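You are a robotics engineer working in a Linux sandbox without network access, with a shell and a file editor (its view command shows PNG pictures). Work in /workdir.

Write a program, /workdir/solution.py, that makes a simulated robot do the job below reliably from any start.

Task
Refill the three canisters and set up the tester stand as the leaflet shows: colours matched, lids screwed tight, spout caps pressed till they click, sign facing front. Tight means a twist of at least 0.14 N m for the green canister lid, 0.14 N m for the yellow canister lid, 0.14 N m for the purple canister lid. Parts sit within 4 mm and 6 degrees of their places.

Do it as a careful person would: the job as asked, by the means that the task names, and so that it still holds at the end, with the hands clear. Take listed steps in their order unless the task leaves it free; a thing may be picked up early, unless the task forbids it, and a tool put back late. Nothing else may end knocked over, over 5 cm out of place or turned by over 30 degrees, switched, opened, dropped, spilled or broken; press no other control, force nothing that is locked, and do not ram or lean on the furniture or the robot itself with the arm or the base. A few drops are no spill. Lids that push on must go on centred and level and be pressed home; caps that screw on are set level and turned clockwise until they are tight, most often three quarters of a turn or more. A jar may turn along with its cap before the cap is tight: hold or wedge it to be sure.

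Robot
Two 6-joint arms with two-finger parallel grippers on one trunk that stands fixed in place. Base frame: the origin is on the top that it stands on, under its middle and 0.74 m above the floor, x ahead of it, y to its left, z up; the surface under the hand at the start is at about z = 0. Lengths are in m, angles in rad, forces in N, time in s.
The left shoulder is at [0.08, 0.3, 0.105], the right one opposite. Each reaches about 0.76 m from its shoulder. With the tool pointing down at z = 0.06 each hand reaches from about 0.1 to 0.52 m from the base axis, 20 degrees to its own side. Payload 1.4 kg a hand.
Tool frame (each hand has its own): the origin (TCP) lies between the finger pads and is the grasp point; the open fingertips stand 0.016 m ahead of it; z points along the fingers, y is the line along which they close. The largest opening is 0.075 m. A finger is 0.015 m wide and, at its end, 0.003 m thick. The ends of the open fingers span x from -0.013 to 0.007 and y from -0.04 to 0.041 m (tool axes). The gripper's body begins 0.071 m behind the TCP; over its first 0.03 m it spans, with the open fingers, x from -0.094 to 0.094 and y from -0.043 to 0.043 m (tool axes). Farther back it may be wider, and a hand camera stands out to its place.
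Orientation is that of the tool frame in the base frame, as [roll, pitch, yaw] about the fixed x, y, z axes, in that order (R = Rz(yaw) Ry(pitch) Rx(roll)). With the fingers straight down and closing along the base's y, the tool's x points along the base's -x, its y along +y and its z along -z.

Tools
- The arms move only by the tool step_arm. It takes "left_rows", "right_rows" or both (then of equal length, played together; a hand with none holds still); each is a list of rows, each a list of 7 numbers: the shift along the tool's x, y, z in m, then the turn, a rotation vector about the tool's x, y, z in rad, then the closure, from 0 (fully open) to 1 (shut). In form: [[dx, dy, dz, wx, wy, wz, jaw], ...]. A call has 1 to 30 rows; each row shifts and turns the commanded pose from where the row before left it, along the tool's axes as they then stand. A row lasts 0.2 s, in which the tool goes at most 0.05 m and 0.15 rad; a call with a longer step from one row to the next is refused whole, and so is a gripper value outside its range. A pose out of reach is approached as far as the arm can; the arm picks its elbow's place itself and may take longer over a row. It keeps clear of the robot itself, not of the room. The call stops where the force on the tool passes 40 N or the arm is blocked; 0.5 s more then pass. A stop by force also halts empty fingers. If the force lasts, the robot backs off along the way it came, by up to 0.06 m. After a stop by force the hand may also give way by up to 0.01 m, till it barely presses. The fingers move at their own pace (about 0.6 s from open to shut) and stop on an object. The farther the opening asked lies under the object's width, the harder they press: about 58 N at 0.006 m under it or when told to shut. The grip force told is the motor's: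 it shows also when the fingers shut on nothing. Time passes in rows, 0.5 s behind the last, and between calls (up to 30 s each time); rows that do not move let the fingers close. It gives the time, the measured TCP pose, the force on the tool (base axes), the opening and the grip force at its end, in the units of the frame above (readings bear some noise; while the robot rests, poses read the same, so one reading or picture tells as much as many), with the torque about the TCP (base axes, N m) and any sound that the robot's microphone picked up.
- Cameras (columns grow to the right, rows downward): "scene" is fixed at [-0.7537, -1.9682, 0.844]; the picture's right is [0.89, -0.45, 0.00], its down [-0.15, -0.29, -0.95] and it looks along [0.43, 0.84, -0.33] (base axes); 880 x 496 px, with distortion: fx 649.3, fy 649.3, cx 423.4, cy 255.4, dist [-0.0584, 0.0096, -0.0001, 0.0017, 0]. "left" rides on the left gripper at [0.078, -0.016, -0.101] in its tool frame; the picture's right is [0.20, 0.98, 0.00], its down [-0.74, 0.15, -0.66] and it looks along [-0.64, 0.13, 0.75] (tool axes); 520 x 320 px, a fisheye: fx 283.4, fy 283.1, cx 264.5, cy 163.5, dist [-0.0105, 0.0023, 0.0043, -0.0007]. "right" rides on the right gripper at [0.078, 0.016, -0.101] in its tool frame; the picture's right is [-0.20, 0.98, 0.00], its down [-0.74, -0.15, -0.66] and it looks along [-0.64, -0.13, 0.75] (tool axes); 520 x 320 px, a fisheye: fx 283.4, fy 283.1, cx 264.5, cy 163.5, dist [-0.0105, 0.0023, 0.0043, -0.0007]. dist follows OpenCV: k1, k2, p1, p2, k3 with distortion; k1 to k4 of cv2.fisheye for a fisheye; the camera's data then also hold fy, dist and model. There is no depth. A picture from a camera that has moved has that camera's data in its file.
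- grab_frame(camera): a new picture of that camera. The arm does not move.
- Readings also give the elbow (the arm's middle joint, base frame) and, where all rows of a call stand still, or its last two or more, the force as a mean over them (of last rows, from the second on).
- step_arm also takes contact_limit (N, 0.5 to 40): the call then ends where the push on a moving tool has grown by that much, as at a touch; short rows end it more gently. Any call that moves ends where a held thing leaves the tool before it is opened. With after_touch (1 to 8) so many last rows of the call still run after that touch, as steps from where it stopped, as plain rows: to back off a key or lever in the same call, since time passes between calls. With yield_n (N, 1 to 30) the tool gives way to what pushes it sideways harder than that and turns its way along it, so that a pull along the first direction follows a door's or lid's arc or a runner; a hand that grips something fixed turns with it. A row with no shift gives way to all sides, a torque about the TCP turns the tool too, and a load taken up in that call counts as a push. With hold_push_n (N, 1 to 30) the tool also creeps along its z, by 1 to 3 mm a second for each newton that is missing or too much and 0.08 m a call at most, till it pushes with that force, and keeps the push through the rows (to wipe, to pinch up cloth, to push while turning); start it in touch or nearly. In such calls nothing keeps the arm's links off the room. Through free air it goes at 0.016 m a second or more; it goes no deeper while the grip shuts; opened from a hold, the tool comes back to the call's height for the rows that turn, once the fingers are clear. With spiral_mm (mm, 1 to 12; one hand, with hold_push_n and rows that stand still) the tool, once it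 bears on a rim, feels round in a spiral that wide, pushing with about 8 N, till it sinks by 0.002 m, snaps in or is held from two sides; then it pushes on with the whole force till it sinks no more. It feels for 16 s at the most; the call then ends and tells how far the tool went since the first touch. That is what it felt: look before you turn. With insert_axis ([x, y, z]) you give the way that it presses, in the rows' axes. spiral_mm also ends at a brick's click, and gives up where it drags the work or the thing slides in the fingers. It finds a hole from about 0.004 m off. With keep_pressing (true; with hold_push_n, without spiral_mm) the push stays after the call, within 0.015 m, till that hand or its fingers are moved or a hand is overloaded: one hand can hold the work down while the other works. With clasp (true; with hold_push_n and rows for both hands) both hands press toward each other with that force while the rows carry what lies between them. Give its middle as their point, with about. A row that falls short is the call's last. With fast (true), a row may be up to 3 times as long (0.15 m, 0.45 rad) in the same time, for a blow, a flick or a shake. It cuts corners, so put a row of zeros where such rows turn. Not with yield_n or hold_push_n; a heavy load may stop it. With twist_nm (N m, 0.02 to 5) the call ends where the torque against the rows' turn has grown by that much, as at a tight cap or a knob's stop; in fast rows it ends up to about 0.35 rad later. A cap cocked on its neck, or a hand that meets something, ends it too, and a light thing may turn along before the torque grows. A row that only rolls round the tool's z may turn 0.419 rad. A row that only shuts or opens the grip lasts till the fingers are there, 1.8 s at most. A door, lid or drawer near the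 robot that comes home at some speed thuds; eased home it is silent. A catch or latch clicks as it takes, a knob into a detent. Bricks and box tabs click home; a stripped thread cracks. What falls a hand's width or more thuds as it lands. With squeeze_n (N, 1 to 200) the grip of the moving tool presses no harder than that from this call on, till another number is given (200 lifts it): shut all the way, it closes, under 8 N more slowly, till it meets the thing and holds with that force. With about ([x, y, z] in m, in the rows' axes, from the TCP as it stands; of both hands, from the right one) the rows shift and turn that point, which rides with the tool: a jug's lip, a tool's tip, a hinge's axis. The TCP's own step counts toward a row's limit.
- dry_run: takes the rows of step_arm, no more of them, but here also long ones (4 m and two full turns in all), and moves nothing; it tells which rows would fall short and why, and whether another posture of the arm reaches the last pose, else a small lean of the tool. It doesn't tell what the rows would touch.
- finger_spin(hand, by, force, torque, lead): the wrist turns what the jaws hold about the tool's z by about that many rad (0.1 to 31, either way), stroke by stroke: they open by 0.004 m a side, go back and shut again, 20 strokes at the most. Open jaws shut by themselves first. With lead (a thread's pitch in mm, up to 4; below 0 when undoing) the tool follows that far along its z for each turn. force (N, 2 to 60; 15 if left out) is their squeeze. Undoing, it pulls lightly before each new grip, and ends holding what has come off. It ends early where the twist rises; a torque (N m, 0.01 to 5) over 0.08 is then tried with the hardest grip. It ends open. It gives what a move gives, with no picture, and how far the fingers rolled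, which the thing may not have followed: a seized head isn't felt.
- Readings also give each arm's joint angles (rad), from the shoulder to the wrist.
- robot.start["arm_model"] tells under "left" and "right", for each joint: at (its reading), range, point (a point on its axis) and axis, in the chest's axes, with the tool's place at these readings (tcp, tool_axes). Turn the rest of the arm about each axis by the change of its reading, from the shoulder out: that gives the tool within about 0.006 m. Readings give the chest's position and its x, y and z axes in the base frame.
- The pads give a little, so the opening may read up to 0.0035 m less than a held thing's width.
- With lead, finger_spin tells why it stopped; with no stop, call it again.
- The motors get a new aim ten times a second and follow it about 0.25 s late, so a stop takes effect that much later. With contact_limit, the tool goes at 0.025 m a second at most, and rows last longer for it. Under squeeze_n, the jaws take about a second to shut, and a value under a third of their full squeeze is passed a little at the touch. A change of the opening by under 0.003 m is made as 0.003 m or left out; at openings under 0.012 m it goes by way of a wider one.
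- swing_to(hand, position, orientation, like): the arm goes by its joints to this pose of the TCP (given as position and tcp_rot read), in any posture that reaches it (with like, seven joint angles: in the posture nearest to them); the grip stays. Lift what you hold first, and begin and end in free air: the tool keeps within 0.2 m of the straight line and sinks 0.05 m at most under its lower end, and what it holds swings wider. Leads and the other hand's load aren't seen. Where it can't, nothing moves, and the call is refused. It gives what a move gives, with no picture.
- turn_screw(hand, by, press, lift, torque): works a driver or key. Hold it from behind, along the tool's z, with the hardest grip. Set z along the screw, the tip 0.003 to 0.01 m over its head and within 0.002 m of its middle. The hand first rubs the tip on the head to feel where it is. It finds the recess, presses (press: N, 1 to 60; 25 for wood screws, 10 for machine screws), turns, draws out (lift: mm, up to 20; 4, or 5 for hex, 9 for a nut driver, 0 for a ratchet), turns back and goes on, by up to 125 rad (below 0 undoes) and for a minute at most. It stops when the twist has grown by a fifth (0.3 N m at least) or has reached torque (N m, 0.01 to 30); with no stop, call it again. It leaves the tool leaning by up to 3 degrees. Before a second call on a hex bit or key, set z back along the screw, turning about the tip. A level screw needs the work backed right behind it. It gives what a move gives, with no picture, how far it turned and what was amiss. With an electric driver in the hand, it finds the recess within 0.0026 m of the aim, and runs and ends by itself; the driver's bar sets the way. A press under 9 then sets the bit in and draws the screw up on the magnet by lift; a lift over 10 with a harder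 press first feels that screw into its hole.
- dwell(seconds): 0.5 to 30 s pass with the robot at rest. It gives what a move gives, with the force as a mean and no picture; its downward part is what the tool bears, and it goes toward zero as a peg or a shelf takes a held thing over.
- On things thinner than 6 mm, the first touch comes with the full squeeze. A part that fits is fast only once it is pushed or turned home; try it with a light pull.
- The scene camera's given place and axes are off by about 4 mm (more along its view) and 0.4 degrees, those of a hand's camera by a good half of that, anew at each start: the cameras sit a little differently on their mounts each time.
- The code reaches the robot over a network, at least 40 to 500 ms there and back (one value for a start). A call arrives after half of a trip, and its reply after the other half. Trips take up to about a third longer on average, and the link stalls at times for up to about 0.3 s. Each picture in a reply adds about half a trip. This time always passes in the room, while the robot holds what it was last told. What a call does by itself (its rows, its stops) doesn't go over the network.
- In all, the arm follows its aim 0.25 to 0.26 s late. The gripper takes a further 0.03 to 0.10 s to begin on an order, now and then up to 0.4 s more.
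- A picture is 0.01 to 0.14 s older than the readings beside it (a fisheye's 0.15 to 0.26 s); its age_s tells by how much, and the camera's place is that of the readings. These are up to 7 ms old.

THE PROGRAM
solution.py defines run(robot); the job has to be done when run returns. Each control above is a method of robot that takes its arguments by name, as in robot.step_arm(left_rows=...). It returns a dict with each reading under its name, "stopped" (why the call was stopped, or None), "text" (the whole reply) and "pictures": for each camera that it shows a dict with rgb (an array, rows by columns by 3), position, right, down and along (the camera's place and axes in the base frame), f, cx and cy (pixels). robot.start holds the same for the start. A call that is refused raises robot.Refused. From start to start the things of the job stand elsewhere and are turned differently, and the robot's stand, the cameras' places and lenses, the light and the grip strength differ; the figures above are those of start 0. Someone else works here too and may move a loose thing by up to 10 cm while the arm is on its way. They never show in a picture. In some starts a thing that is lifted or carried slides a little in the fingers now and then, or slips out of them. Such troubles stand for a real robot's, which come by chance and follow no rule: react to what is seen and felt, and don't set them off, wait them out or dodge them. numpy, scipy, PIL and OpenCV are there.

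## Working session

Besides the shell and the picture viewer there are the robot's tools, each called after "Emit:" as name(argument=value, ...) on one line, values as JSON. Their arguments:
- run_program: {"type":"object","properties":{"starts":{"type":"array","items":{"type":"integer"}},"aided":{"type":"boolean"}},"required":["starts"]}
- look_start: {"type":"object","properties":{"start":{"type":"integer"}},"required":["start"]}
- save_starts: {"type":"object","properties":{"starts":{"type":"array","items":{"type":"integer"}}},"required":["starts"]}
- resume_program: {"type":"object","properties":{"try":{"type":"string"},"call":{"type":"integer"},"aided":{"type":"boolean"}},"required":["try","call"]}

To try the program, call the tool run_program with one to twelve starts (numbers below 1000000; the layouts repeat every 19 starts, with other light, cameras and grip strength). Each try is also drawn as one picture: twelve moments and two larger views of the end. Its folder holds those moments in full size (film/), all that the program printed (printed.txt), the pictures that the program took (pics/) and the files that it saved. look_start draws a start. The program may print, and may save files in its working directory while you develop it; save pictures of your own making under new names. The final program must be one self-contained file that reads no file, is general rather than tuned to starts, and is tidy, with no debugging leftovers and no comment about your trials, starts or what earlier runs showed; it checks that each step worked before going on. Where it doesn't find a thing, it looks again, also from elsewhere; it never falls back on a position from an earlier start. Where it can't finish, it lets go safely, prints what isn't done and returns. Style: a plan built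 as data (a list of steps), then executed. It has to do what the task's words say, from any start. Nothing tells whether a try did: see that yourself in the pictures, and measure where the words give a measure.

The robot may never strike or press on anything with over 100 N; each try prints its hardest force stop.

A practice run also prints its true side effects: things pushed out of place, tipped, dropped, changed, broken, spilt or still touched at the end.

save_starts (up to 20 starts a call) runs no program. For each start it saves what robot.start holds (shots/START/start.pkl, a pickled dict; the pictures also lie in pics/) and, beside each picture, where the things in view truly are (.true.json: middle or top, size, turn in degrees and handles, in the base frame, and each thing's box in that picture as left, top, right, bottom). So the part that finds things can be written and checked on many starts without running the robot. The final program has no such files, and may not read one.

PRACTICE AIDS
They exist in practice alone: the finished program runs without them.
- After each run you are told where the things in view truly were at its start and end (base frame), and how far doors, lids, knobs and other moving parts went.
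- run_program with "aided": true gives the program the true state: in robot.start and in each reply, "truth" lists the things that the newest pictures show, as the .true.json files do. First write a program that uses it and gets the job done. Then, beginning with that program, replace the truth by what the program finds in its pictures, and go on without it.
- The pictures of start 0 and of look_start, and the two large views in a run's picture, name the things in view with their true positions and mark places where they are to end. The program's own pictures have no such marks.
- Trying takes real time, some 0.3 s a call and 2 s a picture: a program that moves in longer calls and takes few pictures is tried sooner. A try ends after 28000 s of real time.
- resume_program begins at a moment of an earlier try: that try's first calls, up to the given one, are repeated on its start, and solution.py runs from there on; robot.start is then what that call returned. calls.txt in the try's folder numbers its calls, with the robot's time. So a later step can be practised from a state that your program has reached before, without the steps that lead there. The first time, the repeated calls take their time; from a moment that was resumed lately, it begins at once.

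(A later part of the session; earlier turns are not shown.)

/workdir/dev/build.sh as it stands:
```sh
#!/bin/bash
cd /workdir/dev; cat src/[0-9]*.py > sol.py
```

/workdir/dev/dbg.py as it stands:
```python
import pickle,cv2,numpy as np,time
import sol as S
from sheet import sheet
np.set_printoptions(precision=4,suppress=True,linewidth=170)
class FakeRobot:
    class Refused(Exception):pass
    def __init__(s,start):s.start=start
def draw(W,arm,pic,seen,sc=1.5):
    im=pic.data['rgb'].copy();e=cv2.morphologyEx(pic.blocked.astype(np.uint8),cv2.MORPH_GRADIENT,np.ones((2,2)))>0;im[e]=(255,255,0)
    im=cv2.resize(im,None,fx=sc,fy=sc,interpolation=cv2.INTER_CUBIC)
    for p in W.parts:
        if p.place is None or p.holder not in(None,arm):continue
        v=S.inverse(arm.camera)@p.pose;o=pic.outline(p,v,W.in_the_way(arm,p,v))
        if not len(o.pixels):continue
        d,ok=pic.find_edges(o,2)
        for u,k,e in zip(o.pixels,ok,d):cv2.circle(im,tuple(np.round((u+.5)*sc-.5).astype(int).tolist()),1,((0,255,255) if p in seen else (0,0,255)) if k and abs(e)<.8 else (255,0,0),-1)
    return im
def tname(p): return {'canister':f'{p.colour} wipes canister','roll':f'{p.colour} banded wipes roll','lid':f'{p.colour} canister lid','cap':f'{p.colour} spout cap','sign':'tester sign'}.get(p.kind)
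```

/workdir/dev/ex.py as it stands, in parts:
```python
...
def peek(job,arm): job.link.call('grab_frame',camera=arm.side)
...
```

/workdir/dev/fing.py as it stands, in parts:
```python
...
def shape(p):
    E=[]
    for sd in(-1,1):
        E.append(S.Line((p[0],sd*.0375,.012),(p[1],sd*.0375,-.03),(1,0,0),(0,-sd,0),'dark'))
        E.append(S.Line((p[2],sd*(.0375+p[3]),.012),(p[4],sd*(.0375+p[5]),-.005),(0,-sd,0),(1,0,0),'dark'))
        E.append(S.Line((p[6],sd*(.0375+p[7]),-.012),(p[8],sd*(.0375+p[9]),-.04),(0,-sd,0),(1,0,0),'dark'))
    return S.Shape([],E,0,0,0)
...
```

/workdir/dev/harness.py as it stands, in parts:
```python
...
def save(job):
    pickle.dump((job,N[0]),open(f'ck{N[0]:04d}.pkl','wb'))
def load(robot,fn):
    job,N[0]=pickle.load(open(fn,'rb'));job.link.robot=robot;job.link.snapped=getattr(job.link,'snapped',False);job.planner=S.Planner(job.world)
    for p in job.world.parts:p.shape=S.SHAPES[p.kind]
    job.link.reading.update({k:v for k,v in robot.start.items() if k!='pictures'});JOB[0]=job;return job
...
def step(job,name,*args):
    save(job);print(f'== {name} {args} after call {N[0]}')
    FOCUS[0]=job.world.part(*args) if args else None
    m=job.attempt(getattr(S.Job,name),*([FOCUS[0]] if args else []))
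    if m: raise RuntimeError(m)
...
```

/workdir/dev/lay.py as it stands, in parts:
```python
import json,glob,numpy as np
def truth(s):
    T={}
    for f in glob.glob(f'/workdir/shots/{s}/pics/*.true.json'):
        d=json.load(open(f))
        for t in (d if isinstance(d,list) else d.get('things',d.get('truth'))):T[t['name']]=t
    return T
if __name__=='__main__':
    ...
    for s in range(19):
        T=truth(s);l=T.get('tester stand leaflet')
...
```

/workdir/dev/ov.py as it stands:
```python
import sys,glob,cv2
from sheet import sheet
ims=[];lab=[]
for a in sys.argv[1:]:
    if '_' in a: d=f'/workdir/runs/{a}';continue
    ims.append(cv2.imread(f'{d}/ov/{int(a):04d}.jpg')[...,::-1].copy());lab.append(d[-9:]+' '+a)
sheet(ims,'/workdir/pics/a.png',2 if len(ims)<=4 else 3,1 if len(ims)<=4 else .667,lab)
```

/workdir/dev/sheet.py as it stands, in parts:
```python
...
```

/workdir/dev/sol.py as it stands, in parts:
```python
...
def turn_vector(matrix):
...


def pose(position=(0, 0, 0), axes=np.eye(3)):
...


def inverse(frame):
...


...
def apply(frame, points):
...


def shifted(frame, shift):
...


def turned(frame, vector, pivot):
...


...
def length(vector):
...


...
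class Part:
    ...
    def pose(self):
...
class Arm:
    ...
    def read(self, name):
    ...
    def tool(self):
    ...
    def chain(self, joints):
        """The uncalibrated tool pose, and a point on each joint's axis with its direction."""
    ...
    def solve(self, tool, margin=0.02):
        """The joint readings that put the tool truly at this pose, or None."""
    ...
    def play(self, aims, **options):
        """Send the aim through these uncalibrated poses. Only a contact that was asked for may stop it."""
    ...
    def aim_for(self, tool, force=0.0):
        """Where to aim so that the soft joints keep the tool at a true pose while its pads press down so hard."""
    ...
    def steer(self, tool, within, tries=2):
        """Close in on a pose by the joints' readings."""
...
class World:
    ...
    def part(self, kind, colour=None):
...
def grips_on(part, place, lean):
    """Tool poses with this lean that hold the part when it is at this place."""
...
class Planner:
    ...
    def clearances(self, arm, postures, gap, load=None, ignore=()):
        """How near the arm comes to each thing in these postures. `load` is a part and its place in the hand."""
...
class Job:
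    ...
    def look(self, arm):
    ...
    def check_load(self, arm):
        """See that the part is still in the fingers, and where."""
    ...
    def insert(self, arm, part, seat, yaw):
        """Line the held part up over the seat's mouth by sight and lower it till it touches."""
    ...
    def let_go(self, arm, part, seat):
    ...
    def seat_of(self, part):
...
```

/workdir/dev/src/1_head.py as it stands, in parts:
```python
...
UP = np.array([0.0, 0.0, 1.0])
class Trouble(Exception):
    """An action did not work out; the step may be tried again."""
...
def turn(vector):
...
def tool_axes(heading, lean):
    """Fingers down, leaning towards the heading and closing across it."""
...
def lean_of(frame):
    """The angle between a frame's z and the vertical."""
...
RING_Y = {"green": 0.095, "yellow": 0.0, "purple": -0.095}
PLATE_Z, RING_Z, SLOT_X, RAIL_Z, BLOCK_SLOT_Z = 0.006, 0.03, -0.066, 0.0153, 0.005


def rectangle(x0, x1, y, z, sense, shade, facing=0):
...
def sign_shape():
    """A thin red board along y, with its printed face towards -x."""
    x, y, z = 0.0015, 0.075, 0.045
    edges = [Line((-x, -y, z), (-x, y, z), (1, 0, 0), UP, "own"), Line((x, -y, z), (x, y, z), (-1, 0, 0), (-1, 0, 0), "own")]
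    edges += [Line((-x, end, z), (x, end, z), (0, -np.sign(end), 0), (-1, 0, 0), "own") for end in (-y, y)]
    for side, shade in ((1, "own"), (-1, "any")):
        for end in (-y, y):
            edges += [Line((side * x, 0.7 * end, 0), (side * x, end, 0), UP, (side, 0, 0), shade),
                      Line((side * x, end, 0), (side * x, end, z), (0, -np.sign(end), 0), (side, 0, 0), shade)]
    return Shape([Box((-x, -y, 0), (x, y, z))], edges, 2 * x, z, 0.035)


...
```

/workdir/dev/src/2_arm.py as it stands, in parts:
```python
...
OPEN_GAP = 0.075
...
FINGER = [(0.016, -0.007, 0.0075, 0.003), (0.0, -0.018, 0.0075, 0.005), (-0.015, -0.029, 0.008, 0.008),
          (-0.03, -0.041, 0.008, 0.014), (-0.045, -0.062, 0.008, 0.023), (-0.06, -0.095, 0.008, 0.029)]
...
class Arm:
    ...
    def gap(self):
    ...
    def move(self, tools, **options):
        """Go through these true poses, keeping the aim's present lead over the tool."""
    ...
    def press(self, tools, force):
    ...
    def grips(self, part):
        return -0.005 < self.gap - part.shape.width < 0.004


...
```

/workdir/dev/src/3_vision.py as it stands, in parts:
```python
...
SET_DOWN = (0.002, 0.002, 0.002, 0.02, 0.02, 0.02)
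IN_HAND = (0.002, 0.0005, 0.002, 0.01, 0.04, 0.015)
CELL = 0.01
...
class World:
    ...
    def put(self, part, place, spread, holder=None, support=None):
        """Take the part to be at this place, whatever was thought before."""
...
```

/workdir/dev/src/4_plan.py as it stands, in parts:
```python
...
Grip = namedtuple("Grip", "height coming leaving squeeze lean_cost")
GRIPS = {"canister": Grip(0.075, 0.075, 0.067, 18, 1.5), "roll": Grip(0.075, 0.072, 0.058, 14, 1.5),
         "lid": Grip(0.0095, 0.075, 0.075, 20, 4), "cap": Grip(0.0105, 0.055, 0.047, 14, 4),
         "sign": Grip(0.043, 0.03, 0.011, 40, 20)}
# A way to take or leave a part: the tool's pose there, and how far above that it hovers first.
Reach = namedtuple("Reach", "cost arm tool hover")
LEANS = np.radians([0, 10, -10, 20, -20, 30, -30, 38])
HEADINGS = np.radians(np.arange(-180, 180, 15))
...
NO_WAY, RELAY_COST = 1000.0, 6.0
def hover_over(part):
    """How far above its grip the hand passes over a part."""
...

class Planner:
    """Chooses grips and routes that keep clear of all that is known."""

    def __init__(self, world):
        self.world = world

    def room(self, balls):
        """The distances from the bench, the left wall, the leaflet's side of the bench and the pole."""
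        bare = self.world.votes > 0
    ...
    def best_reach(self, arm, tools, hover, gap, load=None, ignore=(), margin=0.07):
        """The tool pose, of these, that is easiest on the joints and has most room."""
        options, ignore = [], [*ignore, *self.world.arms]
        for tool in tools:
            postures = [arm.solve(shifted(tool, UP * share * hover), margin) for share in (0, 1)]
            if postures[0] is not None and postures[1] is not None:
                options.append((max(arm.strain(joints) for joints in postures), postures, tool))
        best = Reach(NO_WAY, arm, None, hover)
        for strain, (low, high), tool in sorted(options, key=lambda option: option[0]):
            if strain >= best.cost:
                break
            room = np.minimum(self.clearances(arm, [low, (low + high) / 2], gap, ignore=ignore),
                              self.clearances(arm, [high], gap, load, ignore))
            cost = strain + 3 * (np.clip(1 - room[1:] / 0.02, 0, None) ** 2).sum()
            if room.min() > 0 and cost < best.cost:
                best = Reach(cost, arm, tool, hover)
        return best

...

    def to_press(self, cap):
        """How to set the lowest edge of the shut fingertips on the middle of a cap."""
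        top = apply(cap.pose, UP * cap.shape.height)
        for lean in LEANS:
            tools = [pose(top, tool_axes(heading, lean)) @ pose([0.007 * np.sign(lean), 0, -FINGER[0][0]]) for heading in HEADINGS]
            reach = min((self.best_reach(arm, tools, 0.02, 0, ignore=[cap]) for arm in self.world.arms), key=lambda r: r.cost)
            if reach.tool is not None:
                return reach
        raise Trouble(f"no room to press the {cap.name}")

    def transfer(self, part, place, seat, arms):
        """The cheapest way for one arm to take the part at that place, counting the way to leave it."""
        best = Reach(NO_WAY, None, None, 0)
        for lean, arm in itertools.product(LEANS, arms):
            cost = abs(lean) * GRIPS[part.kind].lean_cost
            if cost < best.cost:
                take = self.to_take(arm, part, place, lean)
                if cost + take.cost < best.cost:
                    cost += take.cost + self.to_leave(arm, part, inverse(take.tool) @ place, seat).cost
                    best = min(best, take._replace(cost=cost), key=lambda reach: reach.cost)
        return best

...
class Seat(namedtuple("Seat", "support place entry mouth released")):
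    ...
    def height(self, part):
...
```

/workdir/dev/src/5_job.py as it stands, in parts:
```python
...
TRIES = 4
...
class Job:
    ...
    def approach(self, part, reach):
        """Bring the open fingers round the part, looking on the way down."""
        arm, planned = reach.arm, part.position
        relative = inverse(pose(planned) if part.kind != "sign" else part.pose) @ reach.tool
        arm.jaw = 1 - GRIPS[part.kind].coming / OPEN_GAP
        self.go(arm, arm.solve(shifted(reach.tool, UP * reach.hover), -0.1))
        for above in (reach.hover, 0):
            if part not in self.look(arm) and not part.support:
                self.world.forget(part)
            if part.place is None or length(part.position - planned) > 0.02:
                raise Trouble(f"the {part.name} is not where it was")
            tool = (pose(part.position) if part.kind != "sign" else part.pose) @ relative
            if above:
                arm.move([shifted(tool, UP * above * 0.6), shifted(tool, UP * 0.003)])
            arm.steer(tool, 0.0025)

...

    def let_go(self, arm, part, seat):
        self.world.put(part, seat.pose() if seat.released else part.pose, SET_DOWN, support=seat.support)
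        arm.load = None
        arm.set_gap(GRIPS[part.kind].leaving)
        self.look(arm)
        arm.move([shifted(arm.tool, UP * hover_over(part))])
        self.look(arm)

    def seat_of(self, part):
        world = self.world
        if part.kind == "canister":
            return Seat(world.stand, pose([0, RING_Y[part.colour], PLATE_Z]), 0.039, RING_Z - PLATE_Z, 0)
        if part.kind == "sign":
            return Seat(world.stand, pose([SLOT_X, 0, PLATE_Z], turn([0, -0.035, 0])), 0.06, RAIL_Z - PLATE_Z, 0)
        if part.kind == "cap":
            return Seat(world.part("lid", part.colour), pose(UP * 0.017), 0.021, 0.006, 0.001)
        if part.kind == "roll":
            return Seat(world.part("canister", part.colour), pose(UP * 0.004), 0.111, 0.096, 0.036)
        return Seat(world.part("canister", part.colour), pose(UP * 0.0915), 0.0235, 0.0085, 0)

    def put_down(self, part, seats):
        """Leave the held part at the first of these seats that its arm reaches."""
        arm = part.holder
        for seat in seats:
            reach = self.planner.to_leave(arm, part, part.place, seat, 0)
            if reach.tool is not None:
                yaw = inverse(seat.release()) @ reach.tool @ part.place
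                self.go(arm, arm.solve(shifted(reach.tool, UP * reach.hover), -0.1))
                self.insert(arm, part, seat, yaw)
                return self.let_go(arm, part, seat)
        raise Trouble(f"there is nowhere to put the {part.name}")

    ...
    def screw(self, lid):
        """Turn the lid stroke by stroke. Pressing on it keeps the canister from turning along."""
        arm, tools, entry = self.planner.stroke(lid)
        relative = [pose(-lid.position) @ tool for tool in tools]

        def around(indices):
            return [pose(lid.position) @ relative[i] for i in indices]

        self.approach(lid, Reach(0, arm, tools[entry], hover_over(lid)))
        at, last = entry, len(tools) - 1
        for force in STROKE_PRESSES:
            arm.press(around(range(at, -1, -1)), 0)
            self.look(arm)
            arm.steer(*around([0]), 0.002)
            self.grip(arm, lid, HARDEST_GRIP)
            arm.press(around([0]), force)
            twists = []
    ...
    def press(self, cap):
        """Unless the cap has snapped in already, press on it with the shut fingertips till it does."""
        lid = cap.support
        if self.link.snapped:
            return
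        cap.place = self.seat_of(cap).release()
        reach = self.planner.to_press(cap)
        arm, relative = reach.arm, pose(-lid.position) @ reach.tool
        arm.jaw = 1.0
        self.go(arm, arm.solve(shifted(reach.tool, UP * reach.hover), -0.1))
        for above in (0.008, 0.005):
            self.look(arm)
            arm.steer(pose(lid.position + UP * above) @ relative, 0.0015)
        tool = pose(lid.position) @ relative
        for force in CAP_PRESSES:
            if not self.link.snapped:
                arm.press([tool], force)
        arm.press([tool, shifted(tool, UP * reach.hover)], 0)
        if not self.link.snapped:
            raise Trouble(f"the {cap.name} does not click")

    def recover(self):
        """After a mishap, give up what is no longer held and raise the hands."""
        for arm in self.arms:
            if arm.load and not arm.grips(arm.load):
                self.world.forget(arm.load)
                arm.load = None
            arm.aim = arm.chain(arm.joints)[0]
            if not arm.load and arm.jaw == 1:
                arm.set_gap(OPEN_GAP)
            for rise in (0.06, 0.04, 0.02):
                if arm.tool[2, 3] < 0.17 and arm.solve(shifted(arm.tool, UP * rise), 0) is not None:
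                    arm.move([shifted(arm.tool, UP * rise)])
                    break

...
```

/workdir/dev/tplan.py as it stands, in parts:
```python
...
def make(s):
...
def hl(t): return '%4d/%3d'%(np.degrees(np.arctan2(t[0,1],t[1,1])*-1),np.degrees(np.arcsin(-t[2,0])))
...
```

```bash
cd /workdir/dev; sed -i 's/pose(\[0.007 \* np.sign(lean), 0/pose([-0.007 * np.sign(lean), 0/' src/4_plan.py; sed -i 's/CAP_PRESSES = .*/CAP_PRESSES = (4, 14, 22, 28, 33)/' src/5_job.py; ./build.sh
cat >> harness.py <<'E'
def auto(robot,*runs):
    """load the checkpoint whose time matches the resumed moment"""
    for r in runs:
        for fn in sorted(glob.glob(f'/workdir/runs/{r}/ck*.pkl')):
            j=pickle.load(open(fn,'rb'))[0]
            if abs(j.link.reading['time']-robot.start['time'])<.3 and S.length(np.array(j.link.reading['left_position'])-robot.start['left_position'])<.003:
                print('loaded',fn);return load(robot,fn)
    raise RuntimeError('no checkpoint')
E
cd ..; python - <<'E'
s=open('solution.py').read().split('\n')
s=[l for l in s if not l.startswith(('    n={','    k=403'))]
s=[("    job=auto(robot,'017_start5','017_start10');W=job.world" if 'job=load' in l else l) for l in s]
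open('solution.py','w').write('\n'.join(s))
E
```

```text
(no output)
```

Emit:
resume_program(try="017_start5", call=403, aided=true)

```text
start 5: the program ran to its end; ended at 706 s after 0 calls; force stops 0; side effects: none; picture: runs/020_start5/film.png
truly, at the start (base frame, m): green wipes canister middle [0.415, 0.334, 0.05], turned -91.0 degrees; green banded wipes roll middle [0.168, -0.121, 0.051], turned -60.0 degrees; yellow wipes canister middle [0.414, 0.424, 0.05], turned -52.0 degrees; yellow banded wipes roll middle [0.426, 0.036, 0.051], turned 80.0 degrees; purple wipes canister middle [0.452, 0.18, 0.05], turned -180.0 degrees; purple banded wipes roll middle [0.401, -0.269, 0.051], turned 162.0 degrees; tester sign middle [0.167, 0.059, 0.028], turned -100.0 degrees; green canister lid middle [0.305, 0.476, 0.012], turned -97.0 degrees; green spout cap middle [0.376, -0.166, 0.007], turned -164.0 degrees; yellow canister lid middle [0.207, 0.222, 0.012], turned -72.0 degrees; yellow spout cap middle [0.296, -0.166, 0.007], turned -12.0 degrees; purple canister lid middle [0.325, 0.333, 0.012], turned -84.0 degrees; purple spout cap middle [0.332, -0.317, 0.007], turned -108.0 degrees; black end cap middle [0.315, -0.525, 0.009], turned -98.0 degrees; tester stand leaflet middle [0.589, -0.08, 0.133], turned -91.0 degrees; slotted block middle [0.167, 0.059, 0.008], turned -100.0 degrees
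truly, at the end (base frame, m): green wipes canister middle [0.336, 0.124, 0.056], turned 15.0 degrees; green banded wipes roll middle [0.335, 0.124, 0.061], turned 124.0 degrees; yellow wipes canister middle [0.336, 0.031, 0.056], turned 74.0 degrees; yellow banded wipes roll middle [0.335, 0.031, 0.061], turned -128.0 degrees; purple wipes canister middle [0.335, -0.065, 0.056], turned -45.0 degrees; purple banded wipes roll middle [0.334, -0.065, 0.061], turned 29.0 degrees; tester sign middle [0.167, 0.059, 0.028], turned -100.0 degrees; green canister lid middle [0.336, 0.124, 0.104], turned -156.0 degrees; green spout cap middle [0.376, -0.166, 0.007], turned -164.0 degrees; yellow canister lid middle [0.336, 0.031, 0.104], turned -140.0 degrees; yellow spout cap middle [0.296, -0.166, 0.007], turned -12.0 degrees; purple canister lid middle [0.335, -0.065, 0.104], turned -49.0 degrees; tester stand leaflet middle [0.589, -0.08, 0.133], turned -91.0 degrees; slotted block middle [0.167, 0.059, 0.008], turned -100.0 degrees
79, in auto
    raise RuntimeError('no checkpoint')
RuntimeError: no checkpoint
 0 []
```

```bash
cd /workdir/dev; python - <<'E'
from harness import *
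j=pickle.load(open('/workdir/runs/017_start5/ck0403.pkl','rb'))[0];print(j.link.reading['time'],j.link.reading['left_position'],j.link.reading['right_position'])
E
tail -3 ../runs/017_start5/calls.txt | cut -c1-200; head -c 600 ../runs/019_start5/trace.txt; ls ../runs/017_start5/ck04*
```

```text
705.0 [0.3182, 0.3248, 0.3994] [0.3377, -0.0712, 0.1607]
401 703.8 s step_arm
402 705.0 s step_arm
403 705.4 s grab_frame
== place ('cap', 'green') after call 403
#404 pproach/go/park/travel 18 r p[ 317.4 -320.1 403.8] F[-1. -0. -2.] M[-0.04, -0.01, 0.07] g74.9/0.0 
#405 ake/approach/go/travel 30 l p[ 369.2 -159.7 124.9] F[-1. 1. -1.] M[-0.02, 0.03, -0.02] g53.8/0.0 
#406 ake/approach/go/travel 3 l p[ 375.9 -165.8  65.8] F[ 3. -4. 2.] M[0.02, 0.05, 0.0] g53.8/0.1 
#407 look l d3.3/0.30 [ sta plid gcap ycap pcap] true[0.376, -0.166, 0.007] tilt0
#408 ace/take/approach/move 2 l p[ 375.5 -158.3  15.7] F[ 2. -6. 4.] M[-0.06, 0.07, 0.01] g53.8/0.0 
#409 ke/approach/steer/move 1 l p[ 374.5 -158.9  14.7] F[ 2. -1. 2.] M../runs/017_start5/ck0403.pkl
```

```bash
cd /workdir/dev; sed -i "s/robot.start\['time'\])<.3 and/robot.start['time'])<1.2 and/" harness.py
```

```text
(no output)
```

Emit:
resume_program(try="017_start5", call=403, aided=true)

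```text
start 5: the program ran to its end; ended at 889 s after 117 calls; force stops 0; side effects: testers sign is still touched; picture: runs/021_start5/film.png
truly, at the start (base frame, m): green wipes canister middle [0.415, 0.334, 0.05], turned -91.0 degrees; green banded wipes roll middle [0.168, -0.121, 0.051], turned -60.0 degrees; yellow wipes canister middle [0.414, 0.424, 0.05], turned -52.0 degrees; yellow banded wipes roll middle [0.426, 0.036, 0.051], turned 80.0 degrees; purple wipes canister middle [0.452, 0.18, 0.05], turned -180.0 degrees; purple banded wipes roll middle [0.401, -0.269, 0.051], turned 162.0 degrees; tester sign middle [0.167, 0.059, 0.028], turned -100.0 degrees; green canister lid middle [0.305, 0.476, 0.012], turned -97.0 degrees; green spout cap middle [0.376, -0.166, 0.007], turned -164.0 degrees; yellow canister lid middle [0.207, 0.222, 0.012], turned -72.0 degrees; yellow spout cap middle [0.296, -0.166, 0.007], turned -12.0 degrees; purple canister lid middle [0.325, 0.333, 0.012], turned -84.0 degrees; purple spout cap middle [0.332, -0.317, 0.007], turned -108.0 degrees; black end cap middle [0.315, -0.525, 0.009], turned -98.0 degrees; tester stand leaflet middle [0.589, -0.08, 0.133], turned -91.0 degrees; slotted block middle [0.167, 0.059, 0.008], turned -100.0 degrees
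truly, at the end (base frame, m): green wipes canister middle [0.336, 0.124, 0.056], turned 15.0 degrees; yellow wipes canister middle [0.336, 0.03, 0.056], turned 73.0 degrees; purple wipes canister middle [0.335, -0.065, 0.056], turned -45.0 degrees; tester sign middle [0.27, 0.029, 0.064], turned -90.0 degrees; green canister lid middle [0.336, 0.124, 0.104], turned -156.0 degrees; green spout cap middle [0.336, 0.124, 0.117], turned 91.0 degrees; yellow canister lid middle [0.336, 0.03, 0.104], turned -140.0 degrees; yellow spout cap middle [0.336, 0.03, 0.117], turned 2.0 degrees; purple canister lid middle [0.335, -0.065, 0.104], turned -49.0 degrees; purple spout cap middle [0.335, -0.065, 0.117], turned -75.0 degrees; slotted block middle [0.166, 0.06, 0.008], turned -101.0 degrees; tester stand leaflet middle [0.589, -0.08, 0.133], turned -91.0 degrees; black end cap middle [0.315, -0.525, 0.009], turned -98.0 degrees
ok 520 []
```

```bash
cd /workdir; grep -E "^==|snap|TROUBLE|REFIT|contact_limit" runs/021_start5/trace.txt | cut -c1-170; echo; grep -vE "/travel" runs/021_start5/trace.txt | tail -16 | cut -c1-215; ls runs/021_start5/ck*
```

```text
== place ('cap', 'green') after call 403
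#422 e/put_down/insert/move 1 {'contact_limit': 10} l p[332.9 125.2 126.4] F[2. 1. 3.] M[0.11, 0.07, 0.03] g32.0/9.4 
== press ('cap', 'green') after call 427
#437 attempt/press/press 1 l p[332.2 126.2 135.7] F[ 1. -2. 21.] M[0.05, 0.13, -0.01] g0.0/8.8 heard: snap
== place ('cap', 'yellow') after call 438
#455 e/put_down/insert/move 1 {'contact_limit': 10} l p[333.9 31.5 132.8] F[ 2. -3. 5.] M[0.02, 0.11, 0.02] g32.0/15.6 
#463 e/put_down/insert/move 1 {'contact_limit': 10} l p[335.2 30.5 130.5] F[-1. -3. 5.] M[0.02, 0.09, 0.02] g32.0/15.2 
== press ('cap', 'yellow') after call 468
#476 attempt/press/press 1 l p[335.1 28.8 135.1] F[-1. 0. 20.] M[0.09, 0.04, 0.04] g0.0/12.0 heard: snap
== place ('cap', 'purple') after call 477
#491 e/put_down/insert/move 1 {'contact_limit': 10} r p[329.6 -65.3 130.5] F[4. 1. 4.] M[-0.02, 0.07, -0.01] g32.0/14.5 
== press ('cap', 'purple') after call 496
#506 attempt/press/press 1 r p[338.9 -62.1 138.8] F[-1. -0. 19.] M[-0.03, -0.02, 0.01] g0.0/13.1 heard: snap

#502 tempt/press/steer/move 1 r p[338. -59.7 144.5] F[2. 2. 2.] M[-0.01, 0.0, 0.01] g0.0/11.8 
#503 tempt/press/steer/move 1 r p[337.5 -60.6 145. ] F[4. 2. 2.] M[0.01, 0.07, 0.05] g0.0/12.7 
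#504 attempt/press/press 1 r p[338.8 -61.4 141.7] F[2. 4. 6.] M[-0.04, 0.03, -0.01] g0.0/12.5 
#505 attempt/press/press 1 r p[338.7 -61.8 140.4] F[-1. 0. 10.] M[-0.05, 0.02, -0.02] g0.0/12.8 
#506 attempt/press/press 1 r p[338.9 -62.1 138.8] F[-1. -0. 19.] M[-0.03, -0.02, 0.01] g0.0/13.1 heard: snap
#507 attempt/press/press 3 r p[338.1 -60.9 159.4] F[-1. -0. -1.] M[0.06, -0.03, -0.01] g0.0/12.5 
#510 look l d0.8/0.41 [ sta ylid plid rsig] true[0.167, 0.059, 0.028] tilt0
#511 take/approach/move 2 l p[162.4 60.5 60.8] F[ 0. -0. 1.] M[0.05, 0.06, 0.02] g30.0/0.0 
#512 ke/approach/steer/move 1 l p[165.2 58.7 54.8] F[ 2. -2. 1.] M[0.05, 0.04, -0.02] g30.0/0.0 
#513 look l d0.5/0.29 [ sta rsig] true[0.167, 0.059, 0.028] tilt0
#514 take/grip/set_gap 1 {'squeeze_n': 40} l p[163.3 58.7 54.3] F[1. 0. 0.] M[-0.08, 0.03, 0.02] g2.0/34.5 
#515 take/move 1 l p[163.5 61.5 81.8] F[-1. 1. -3.] M[-0.04, 0.0, 0.03] g2.0/33.8 
#516 look l d0.6/0.17 [ sta ylid rsig] held[-0.8 0.1 6.5] true[0.167, 0.062, 0.054] tilt2
#518 look l d0.9/0.11 [ sta glid ylid plid rsig] seat[-1.2 0.6 57.2] tilt[ 0.3 -0.3] held[-0.8 0.  6.4] true[0.266, 0.03, 0.086] tilt2
#519 move 1 l p[267.3 29.3 91. ] F[ 1. -3. 2.] M[0.04, 0.02, 0.04] g2.0/33.5 
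#520 look l d0.7/0.27 [ sta glid ylid rsig] seat[ 2.2 -0.6 35.3] tilt[-0.2 -0.2] held[-0.8 0.  6.2] true[0.27, 0.029, 0.064] tilt2
runs/021_start5/ck0403.pkl
runs/021_start5/ck0427.pkl
runs/021_start5/ck0438.pkl
runs/021_start5/ck0468.pkl
runs/021_start5/ck0477.pkl
runs/021_start5/ck0496.pkl
runs/021_start5/ck0507.pkl
runs/021_start5/ck0516.pkl
runs/021_start5/ck0518.pkl
runs/021_start5/ck0520.pkl
```

```bash
cd /workdir/dev; python ov.py 021_start5 510 513 516 520
```

```text
(no output)
```

View /workdir/pics/a.png

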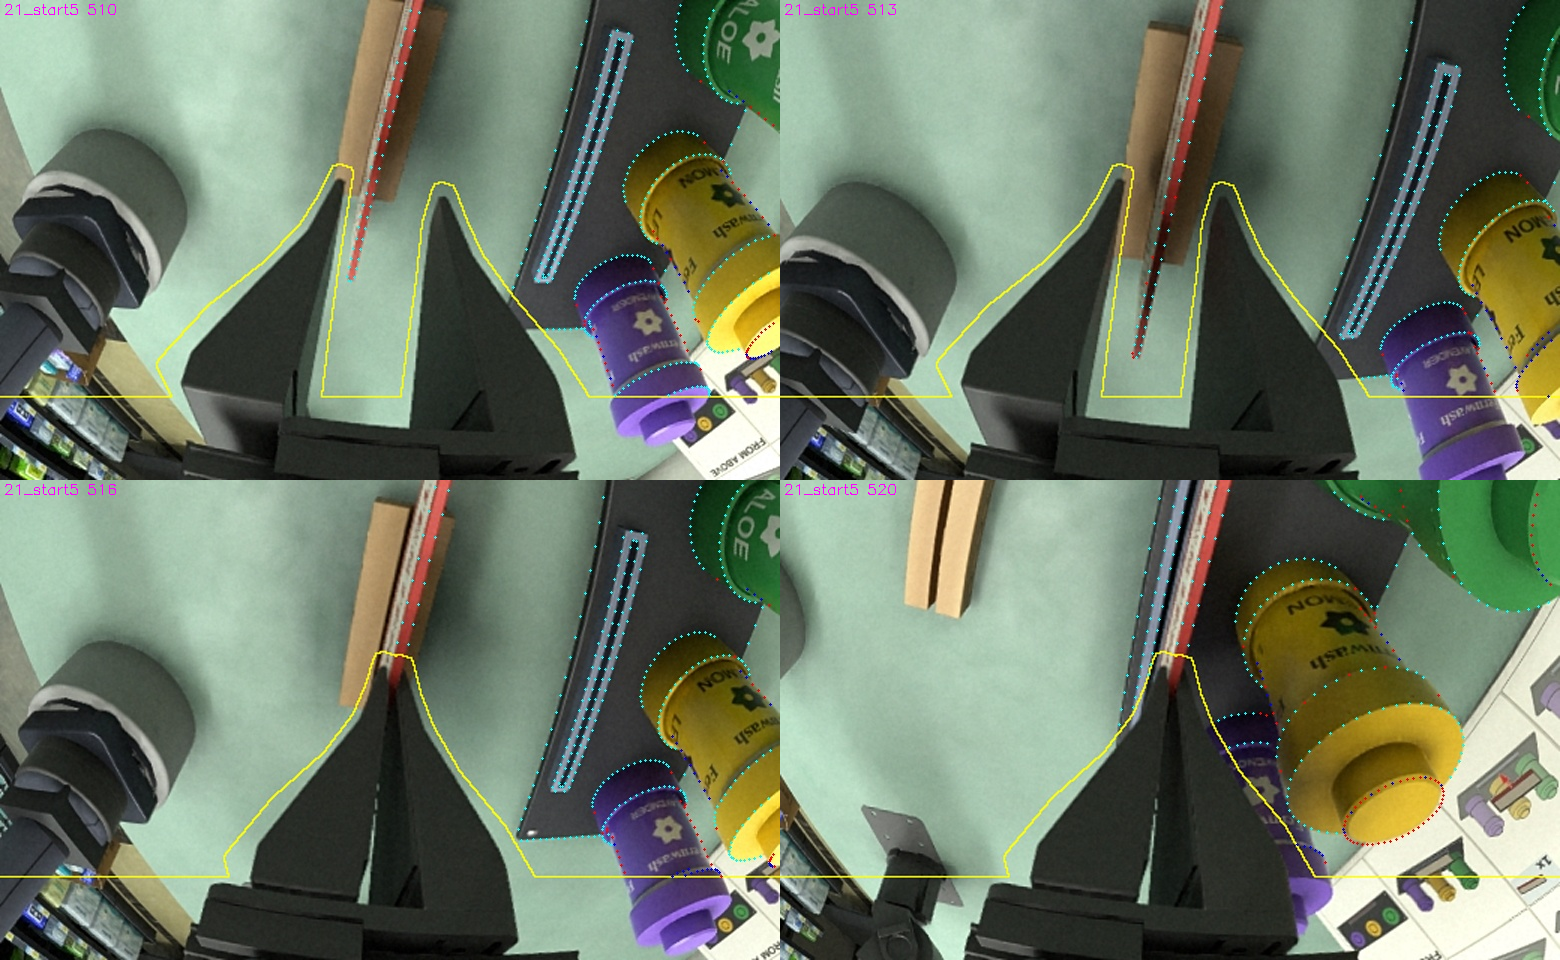

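```bash
cd /workdir; cat > solution.py <<'E'
import sys;sys.path.insert(0,'/workdir/dev')
from ex import *
@guard
def run(robot):
    job=auto(robot,'021_start5');W=job.world;sign=H.FOCUS[0]=W.sign;seat=job.seat_of(sign);arm=sign.holder
    end=np.sign(arm.tool[1,0])
    corner=np.array([0,end*.075,0])
    def tipped(x,y,z,a): return seat.pose()@S.pose([x,end*y,z])@S.turned(np.eye(4),[-end*a,0,0],corner)@S.inverse(sign.place)
    def rep(t):
        peek(job,arm);R=S.inverse(seat.pose())@sign.pose;T=H.TRUTH['tester sign']
        print('   >>',t,'corner',(S.apply(R,corner)*1e3).round(1),'other',(S.apply(R,-corner)*1e3).round(1),'rot',np.degrees(S.turn_vector(R[:3,:3])).round(1),'TRUE',T['centre'],T['yaw'],T['tilt'])
    A=.1;m=seat.mouth
    for z in (.007,.004):
        job.check_load(arm);arm.steer(tipped(0,-.01,m+z,A),.001)
    rep('hover')
    lead=S.inverse(arm.chain(arm.joints)[0])@arm.aim
    def go(*a): arm.play([arm.aim_for(tipped(*a))@lead]);rep(np.round(a,3))
    go(0,-.01,m-.005,A)
    for x in (.003,-.003,.005,-.005,0): go(x,-.01,m-.006,A)
    go(0,-.01,0,A);go(0,.005,0,A)
    for a in (.07,.04,.02,0): go(0,.005,-.002,a)
    go(0,0,-.004,0);go(0,-.003,-.005,-.02);go(0,0,-.003,0)
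    job.look(arm);save(job)
    job.let_go(arm,sign,seat);rep('end')
E
```

```text
(no output)
```

Emit:
resume_program(try="021_start5", call=520, aided=true)

```text
start 5: the program ran to its end; ended at 928 s after 43 calls; force stops 0; side effects: none; picture: runs/022_start5/film.png
truly, at the start (base frame, m): green wipes canister middle [0.415, 0.334, 0.05], turned -91.0 degrees; green banded wipes roll middle [0.168, -0.121, 0.051], turned -60.0 degrees; yellow wipes canister middle [0.414, 0.424, 0.05], turned -52.0 degrees; yellow banded wipes roll middle [0.426, 0.036, 0.051], turned 80.0 degrees; purple wipes canister middle [0.452, 0.18, 0.05], turned -180.0 degrees; purple banded wipes roll middle [0.401, -0.269, 0.051], turned 162.0 degrees; tester sign middle [0.167, 0.059, 0.028], turned -100.0 degrees; green canister lid middle [0.305, 0.476, 0.012], turned -97.0 degrees; green spout cap middle [0.376, -0.166, 0.007], turned -164.0 degrees; yellow canister lid middle [0.207, 0.222, 0.012], turned -72.0 degrees; yellow spout cap middle [0.296, -0.166, 0.007], turned -12.0 degrees; purple canister lid middle [0.325, 0.333, 0.012], turned -84.0 degrees; purple spout cap middle [0.332, -0.317, 0.007], turned -108.0 degrees; black end cap middle [0.315, -0.525, 0.009], turned -98.0 degrees; tester stand leaflet middle [0.589, -0.08, 0.133], turned -91.0 degrees; slotted block middle [0.167, 0.059, 0.008], turned -100.0 degrees
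truly, at the end (base frame, m): green wipes canister middle [0.336, 0.125, 0.056], turned 14.0 degrees; yellow wipes canister middle [0.336, 0.03, 0.056], turned 73.0 degrees; purple wipes canister middle [0.335, -0.065, 0.056], turned -45.0 degrees; tester sign middle [0.268, 0.03, 0.029], turned -90.0 degrees; green canister lid middle [0.336, 0.125, 0.104], turned -156.0 degrees; green spout cap middle [0.336, 0.125, 0.117], turned 90.0 degrees; yellow canister lid middle [0.336, 0.03, 0.104], turned -140.0 degrees; yellow spout cap middle [0.336, 0.03, 0.117], turned 3.0 degrees; purple canister lid middle [0.335, -0.065, 0.104], turned -49.0 degrees; purple spout cap middle [0.335, -0.065, 0.117], turned -77.0 degrees; slotted block middle [0.165, 0.06, 0.008], turned -101.0 degrees; tester stand leaflet middle [0.589, -0.08, 0.133], turned -91.0 degrees; black end cap middle [0.315, -0.525, 0.009], turned -98.0 degrees
ok 563 []
```

```bash
cd /workdir; d=$(ls -d runs/*_start5 | tail -1); grep -E ">>|look|TROUBLE|Error" $d/trace.txt | cut -c1-170
```

```text
#521 look l d0.8/0.23 [ sta glid ylid rsig] seat[ 2.6 -0.9 36. ] tilt[-0.4 -0.3] held[-0.9 -0.  6. ] true[0.27, 0.029, 0.065] tilt2
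#524 look l d0.3/0.17 [ sta glid ylid rsig] seat[ 0.4 -9.2 25.6] tilt[-0.4 5.7] held[-0.9 -0.  5.9] true[0.269, 0.023, 0.054] tilt8
   >> hover corner [ 0.3 65.3 13.5] other [  0.1 -83.9  29.1] rot [-6.  -0.2 -0.1] TRUE [0.269, 0.024, 0.05] -91.0 8
   >> [ 0.    -0.01   0.004  0.1  ] corner [ 1.1 63.8  9.3] other [  1.1 -85.2  25.9] rot [-6.3 -0.2  0. ] TRUE [0.269, 0.022, 0.047] -90.0 8
   >> [ 0.003 -0.01   0.003  0.1  ] corner [ 0.7 64.7  8. ] other [  0.9 -84.4  24.2] rot [-6.2  0.1  0.1] TRUE [0.269, 0.023, 0.045] -90.0 8
   >> [-0.003 -0.01   0.003  0.1  ] corner [-1.2 64.2  4.5] other [ -1.2 -84.9  20.8] rot [-6.2  0.2  0. ] TRUE [0.269, 0.024, 0.041] -90.0 8
   >> [ 0.005 -0.01   0.003  0.1  ] corner [ 0.4 66.9  2. ] other [  0.8 -82.3  17.6] rot [-6.   0.6  0.1] TRUE [0.27, 0.025, 0.039] -90.0 8
   >> [-0.005 -0.01   0.003  0.1  ] corner [-1.3 65.3  1.4] other [ -1.2 -83.9  16.9] rot [-5.9  0.4  0. ] TRUE [0.269, 0.024, 0.038] -90.0 8
   >> [ 0.    -0.01   0.003  0.1  ] corner [-0.4 65.8  1.4] other [ -0.2 -83.4  17.1] rot [-6.   0.3  0.1] TRUE [0.269, 0.024, 0.038] -90.0 8
   >> [ 0.   -0.01  0.    0.1 ] corner [-0.6 65.6  1.4] other [ -0.5 -83.6  17.1] rot [-6.   0.3  0. ] TRUE [0.269, 0.024, 0.038] -90.0 8
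   >> [0.    0.005 0.    0.1  ] corner [-0.1 74.2 -0.8] other [ -0.4 -74.8  16.4] rot [-6.6  0.2 -0.1] TRUE [0.269, 0.033, 0.037] -91.0 7
   >> [ 0.     0.005 -0.002  0.07 ] corner [-0.3 74.6 -1. ] other [ -0.4 -74.5  15.2] rot [-6.2  0.1 -0. ] TRUE [0.269, 0.033, 0.037] -90.0 7
   >> [ 0.     0.005 -0.002  0.04 ] corner [-0.6 74.2 -0.6] other [ -0.3 -75.3  11.3] rot [-4.6  0.3  0.1] TRUE [0.27, 0.032, 0.035] -90.0 5
   >> [ 0.     0.005 -0.002  0.02 ] corner [ 0.4 74.6 -0.6] other [  0.2 -75.1   8.7] rot [-3.6 -0.  -0.1] TRUE [0.269, 0.032, 0.033] -90.0 4
   >> [ 0.     0.005 -0.002  0.   ] corner [-0.5 75.  -0.7] other [ -0.7 -74.9   4.4] rot [-1.9  0.2 -0.1] TRUE [0.27, 0.031, 0.031] -90.0 3
   >> [ 0.     0.    -0.004  0.   ] corner [-0.8 74.2 -1.1] other [ -0.6 -75.8   2. ] rot [-1.2  0.   0.1] TRUE [0.27, 0.031, 0.03] -90.0 2
   >> [ 0.    -0.003 -0.005 -0.02 ] corner [-0.6 74.2 -1. ] other [ -0.9 -75.8  -1.9] rot [ 0.3 -0.1 -0.1] TRUE [0.27, 0.03, 0.029] -90.0 2
   >> [ 0.     0.    -0.003  0.   ] corner [-0.1 74.5 -0.6] other [  0.1 -75.5  -1.2] rot [ 0.2 -0.1  0.1] TRUE [0.27, 0.03, 0.029] -90.0 2
#558 look l d0.6/0.11 [ sta ylid rsig] seat[ 0.6 -0.2 -0.1] tilt[-0.2 -0.4] held[-0.9 -0.1 5.7] true[0.27, 0.03, 0.029] tilt2
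#560 look l d0.5/0.10 [ sta ylid rsig] seat[-1.5 -0.2 -0.2] tilt[-0.7 -0.4] true[0.268, 0.03, 0.029] tilt6
#562 look l d0.7/0.06 [ sta glid ylid rsig] seat[-1.6 -0.2 0.1] tilt[-0.7 -0.5] true[0.268, 0.03, 0.029] tilt6
   >> end corner [-1.7 74.8  0.8] other [ -1.5 -75.2  -0.5] rot [ 0.5 -0.7  0.1] TRUE [0.268, 0.03, 0.029] -90.0 6
```

```bash
cd /workdir/dev; cat > t2.py <<'E'
from tplan import *
for s in [5,7,1]:
    J=make(s);W=J.world;P=J.planner
    for kind in('canister','roll','lid','cap'):
        for c in S.COLOURS:
            p=W.part(kind,c);seat=J.seat_of(p);p.place=S.shifted(seat.pose(),-S.UP*.005*(kind=='lid'));p.support=seat.support
    p=W.sign;up=S.pose(J.seat_of(p).pose()[:3,3])
    for a in J.arms:
        for lean in np.radians([0,10,20,30]):
            for t in S.grips_on(p,up,lean):
                q=a.solve(t)
                if q is not None:print(s,a.side,hl(t),[round(P.clearances(a,[q],g,ignore=[p]+J.arms).min()*1e3,1) for g in(.011,.016,.02,.024)])
E
python t2.py | sed 's/np.float64//g' | head -24
```

```text
5 left  -90/  0 [(4.8), (4.8), (2.8), (0.8)]
5 left  -90/ 10 [(4.8), (4.6), (2.7), (0.7)]
5 left  -90/ 20 [(6.9), (4.4), (2.4), (0.4)]
5 left  -90/ 29 [(7.3), (5.0), (3.3), (2.0)]
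5 right   90/  0 [(4.8), (4.7), (2.8), (0.8)]
5 right   90/ 10 [(4.8), (4.7), (2.7), (0.7)]
5 right   90/ 20 [(6.9), (4.4), (2.4), (0.4)]
5 right   90/ 29 [(7.3), (5.0), (3.3), (2.0)]
7 left   90/  0 [(4.7), (4.7), (2.7), (0.7)]
7 left  -90/  0 [(4.7), (4.6), (2.7), (0.7)]
7 left   90/ 10 [(4.7), (4.6), (2.6), (0.6)]
7 left  -90/ 10 [(4.7), (4.6), (2.6), (0.6)]
7 left   90/ 20 [(6.8), (4.3), (2.3), (0.3)]
7 left  -90/ 20 [(6.8), (4.3), (2.3), (0.3)]
7 left   90/ 29 [(7.2), (4.9), (3.2), (1.9)]
7 left  -90/ 29 [(7.2), (4.9), (3.2), (1.9)]
1 left  -90/ 20 [(6.9), (4.4), (2.4), (0.4)]
1 left  -90/ 29 [(7.3), (5.0), (3.3), (2.0)]
1 right   90/  0 [(4.8), (4.7), (2.8), (0.8)]
1 right  -90/  0 [(4.8), (4.8), (2.8), (0.8)]
1 right   90/ 10 [(4.8), (4.7), (2.7), (0.7)]
1 right   90/ 20 [(6.9), (4.4), (2.4), (0.4)]
1 right   90/ 29 [(7.3), (5.0), (3.3), (2.0)]
```

```bash
cd /workdir/dev; cat > sub.py <<'E'
def sub(fn,a,b,n=1):
    s=open('/workdir/dev/src/'+fn).read();assert s.count(a)>=1,(fn,a);open('/workdir/dev/src/'+fn,'w').write(s.replace(a,b) if n==0 else s.replace(a,b,n))
def between(fn,a,b,new):
    s=open('/workdir/dev/src/'+fn).read();i=s.index(a);j=s.index(b,i) if b else len(s);open('/workdir/dev/src/'+fn,'w').write(s[:i]+new+s[j:])
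H,A,V,P,J='1_head.py','2_arm.py','3_vision.py','4_plan.py','5_job.py'
E
python - <<'E'
from sub import *
sub(A,'return -0.005 < self.gap - part.shape.width < 0.004','return -min(0.005, 0.7 * part.shape.width) < self.gap - part.shape.width < 0.004')
sub(V,'IN_HAND = ','IN_SLOT = (0.0004, 0.0005, 0.001, 0.005, 0.06, 0.003)\nIN_HAND = ')
sub(P,'Grip(0.043, 0.03, 0.011, 40, 20)','Grip(0.043, 0.04, 0.017, 40, 20)')
sub(P,'''# A way to take or leave a part: the tool's pose there, and how far above that it hovers first.
Reach = namedtuple("Reach", "cost arm tool hover")''','''# A way to take or leave a part: the tool's pose there, how far above that it hovers first, and the gap.
Reach = namedtuple("Reach", "cost arm tool hover gap")''')
sub(P,'best = Reach(NO_WAY, arm, None, hover)','best = Reach(NO_WAY, arm, None, hover, gap)')
sub(P,'best = Reach(cost, arm, tool, hover)','best = best._replace(cost=cost, tool=tool)')
sub(P,'best = Reach(NO_WAY, None, None, 0)','best = Reach(NO_WAY, None, None, 0, 0)')
between(P,'    def to_press','    def transfer','''    def to_touch(self, part, tools_for, hover, gap):
        """Either arm's way to one of the poses that `tools_for` gives, with the least lean that will do."""
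        for lean in LEANS:
            reaches = [self.best_reach(arm, tools_for(lean), hover, gap, ignore=[part]) for arm in self.world.arms]
            best = min(reaches, key=lambda reach: reach.cost)
            if best.tool is not None:
                return best
        raise Trouble(f"no room to get at the {part.name}")

''')
sub(P,'''class Planner:''','''def presses_on(part, lean):
    """Tool poses with this lean that set the lowest edge of the shut fingertips on the middle of the part's top."""
    top, edge = apply(part.pose, UP * part.shape.height), np.array([0.007 * np.sign(lean), 0, FINGER[0][0]])
    return [pose(top, tool_axes(heading, lean)) @ pose(-edge) for heading in HEADINGS]


class Planner:''')
sub(J,'arm.jaw = 1 - GRIPS[part.kind].coming / OPEN_GAP','arm.jaw = 1 - reach.gap / OPEN_GAP')
sub(J,'Reach(0, arm, tools[entry], hover_over(lid))','Reach(0, arm, tools[entry], hover_over(lid), OPEN_GAP)')
sub(J,'reach = self.planner.to_press(cap)','reach = self.planner.to_touch(cap, lambda lean: presses_on(cap, lean), 0.02, 0)')
sub(J,'pose([SLOT_X, 0, PLATE_Z], turn([0, -0.035, 0]))','pose([SLOT_X, 0, PLATE_Z])')
sub(J,'''                self.insert(arm, part, seat, yaw)
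''','''                if part.kind == "sign" and seat.support:
                    self.slot_in(arm, part, seat)
                else:
                    self.insert(arm, part, seat, yaw)
''')
between(J,'    def let_go','        arm.load = None','''    def slot_in(self, arm, sign, seat):
        """Feel for the rail's top, work one corner of the sign into the slot and along to its end, then lower the other."""
        end = np.sign(arm.tool[1, 0])

        def tool(across, along, height, tip, yaw=0):
            tipped = turned(np.eye(4), [-end * tip, 0, 0], np.array([0, end * SIGN_END, 0]))
            return seat.pose() @ pose([across, end * along, height], turn(UP * yaw)) @ tipped @ inverse(sign.place)

        for _ in range(TRIES):
            arm.press([tool(0, 0, seat.mouth + 0.012, 0, SKEW)], 0)
            self.check_load(arm)
            arm.steer(tool(0, 0, seat.mouth + 0.008, 0, SKEW), 0.0015)
            arm.move([tool(0, 0, seat.mouth - 0.007, 0, SKEW)])
            sign.place = sign.place @ pose(UP * (seat.mouth - seat.height(sign)))
            arm.press([tool(0, 0, seat.mouth + 0.008, 0, SKEW), tool(*SLOTTING[0])], 0)
            self.check_load(arm)
            arm.steer(tool(*SLOTTING[0]), 0.001)
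            arm.move([tool(*waypoint) for waypoint in SLOTTING[1:] for _ in range(2)])
            self.look(arm)
            if seat.height(sign) < 0.003:
                return
        raise Trouble("the sign does not go into its slot")

    def let_go(self, arm, part, seat):
        if part.kind == "sign" and seat.support:
            self.world.put(part, seat.pose(), IN_SLOT, support=seat.support)
        else:
            self.world.put(part, seat.pose() if seat.released else part.pose, SET_DOWN, support=seat.support)
''')
sub(J,'''    def recover(self):''','''    def straighten(self, sign):
        """The slot leaves the sign some play: pinch it upright if it has tipped."""
        seat, grip = self.seat_of(sign), GRIPS["sign"]
        for _ in range(TRIES):
            if lean_of(inverse(seat.pose()) @ sign.pose) < UPRIGHT:
                return
            reach = self.planner.to_touch(sign, lambda lean: grips_on(sign, seat.pose(), lean), hover_over(sign), grip.leaving)
            self.approach(sign, reach)
            self.grip(reach.arm, sign, grip.squeeze)
            self.let_go(reach.arm, sign, seat)
        raise Trouble("the sign does not stay upright")

    def recover(self):''')
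sub(J,'''CAP_PRESSES = (4, 14, 22, 28, 33)
''','''CAP_PRESSES = (4, 14, 22, 28, 33)
# The way of the sign's lower corner: across the slot, along it, over its floor, and how far the sign is tipped.
SLOTTING = ([(0, -0.012, 0.014, 0.1)] + [(across, -0.012, 0.003, 0.1) for across in (0, 0.003, -0.003, 0.005, -0.005, 0)]
            + [(0, -0.012, 0, 0.1)] + [(0, 0.007, -0.002, tip) for tip in (0.1, 0.06, 0.03, 0)]
            + [(0, 0, -0.005, -0.02), (0, 0, -0.003, 0)])
SKEW, UPRIGHT = 0.06, 0.05
''')
sub(H,'''BLOCK_SLOT_Z = 0.006, 0.03, -0.066, 0.0153, 0.005
''','''BLOCK_SLOT_Z = 0.006, 0.03, -0.066, 0.0153, 0.005
SIGN_END = 0.075
''')
sub(H,'x, y, z = 0.0015, 0.075, 0.045','x, y, z = 0.0015, SIGN_END, 0.045')
E
./build.sh; cd ..; cat > solution.py <<'E'
import sys;sys.path.insert(0,'/workdir/dev')
from ex import *
@guard
def run(robot):
    job=auto(robot,'021_start5');W=job.world
    step(job,'place','sign','red');step(job,'straighten','sign','red');save(job)
E
```

```text
(no output)
```

Emit:
resume_program(try="021_start5", call=507, aided=true)

```text
start 5: the program ran to its end; ended at 920 s after 37 calls; force stops 0; side effects: none; picture: runs/023_start5/film.png
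truly, at the start (base frame, m): green wipes canister middle [0.415, 0.334, 0.05], turned -91.0 degrees; green banded wipes roll middle [0.168, -0.121, 0.051], turned -60.0 degrees; yellow wipes canister middle [0.414, 0.424, 0.05], turned -52.0 degrees; yellow banded wipes roll middle [0.426, 0.036, 0.051], turned 80.0 degrees; purple wipes canister middle [0.452, 0.18, 0.05], turned -180.0 degrees; purple banded wipes roll middle [0.401, -0.269, 0.051], turned 162.0 degrees; tester sign middle [0.167, 0.059, 0.028], turned -100.0 degrees; green canister lid middle [0.305, 0.476, 0.012], turned -97.0 degrees; green spout cap middle [0.376, -0.166, 0.007], turned -164.0 degrees; yellow canister lid middle [0.207, 0.222, 0.012], turned -72.0 degrees; yellow spout cap middle [0.296, -0.166, 0.007], turned -12.0 degrees; purple canister lid middle [0.325, 0.333, 0.012], turned -84.0 degrees; purple spout cap middle [0.332, -0.317, 0.007], turned -108.0 degrees; black end cap middle [0.315, -0.525, 0.009], turned -98.0 degrees; tester stand leaflet middle [0.589, -0.08, 0.133], turned -91.0 degrees; slotted block middle [0.167, 0.059, 0.008], turned -100.0 degrees
truly, at the end (base frame, m): green wipes canister middle [0.336, 0.124, 0.056], turned 15.0 degrees; yellow wipes canister middle [0.336, 0.031, 0.056], turned 74.0 degrees; purple wipes canister middle [0.335, -0.065, 0.056], turned -45.0 degrees; tester sign middle [0.27, 0.03, 0.029], turned -90.0 degrees; green canister lid middle [0.336, 0.124, 0.104], turned -156.0 degrees; green spout cap middle [0.336, 0.124, 0.117], turned 91.0 degrees; yellow canister lid middle [0.336, 0.031, 0.104], turned -140.0 degrees; yellow spout cap middle [0.336, 0.031, 0.117], turned 4.0 degrees; purple canister lid middle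 [0.335, -0.065, 0.104], turned -49.0 degrees; purple spout cap middle [0.335, -0.065, 0.117], turned -76.0 degrees; slotted block middle [0.167, 0.059, 0.008], turned -100.0 degrees; tester stand leaflet middle [0.589, -0.08, 0.133], turned -91.0 degrees
ok 544 []
```

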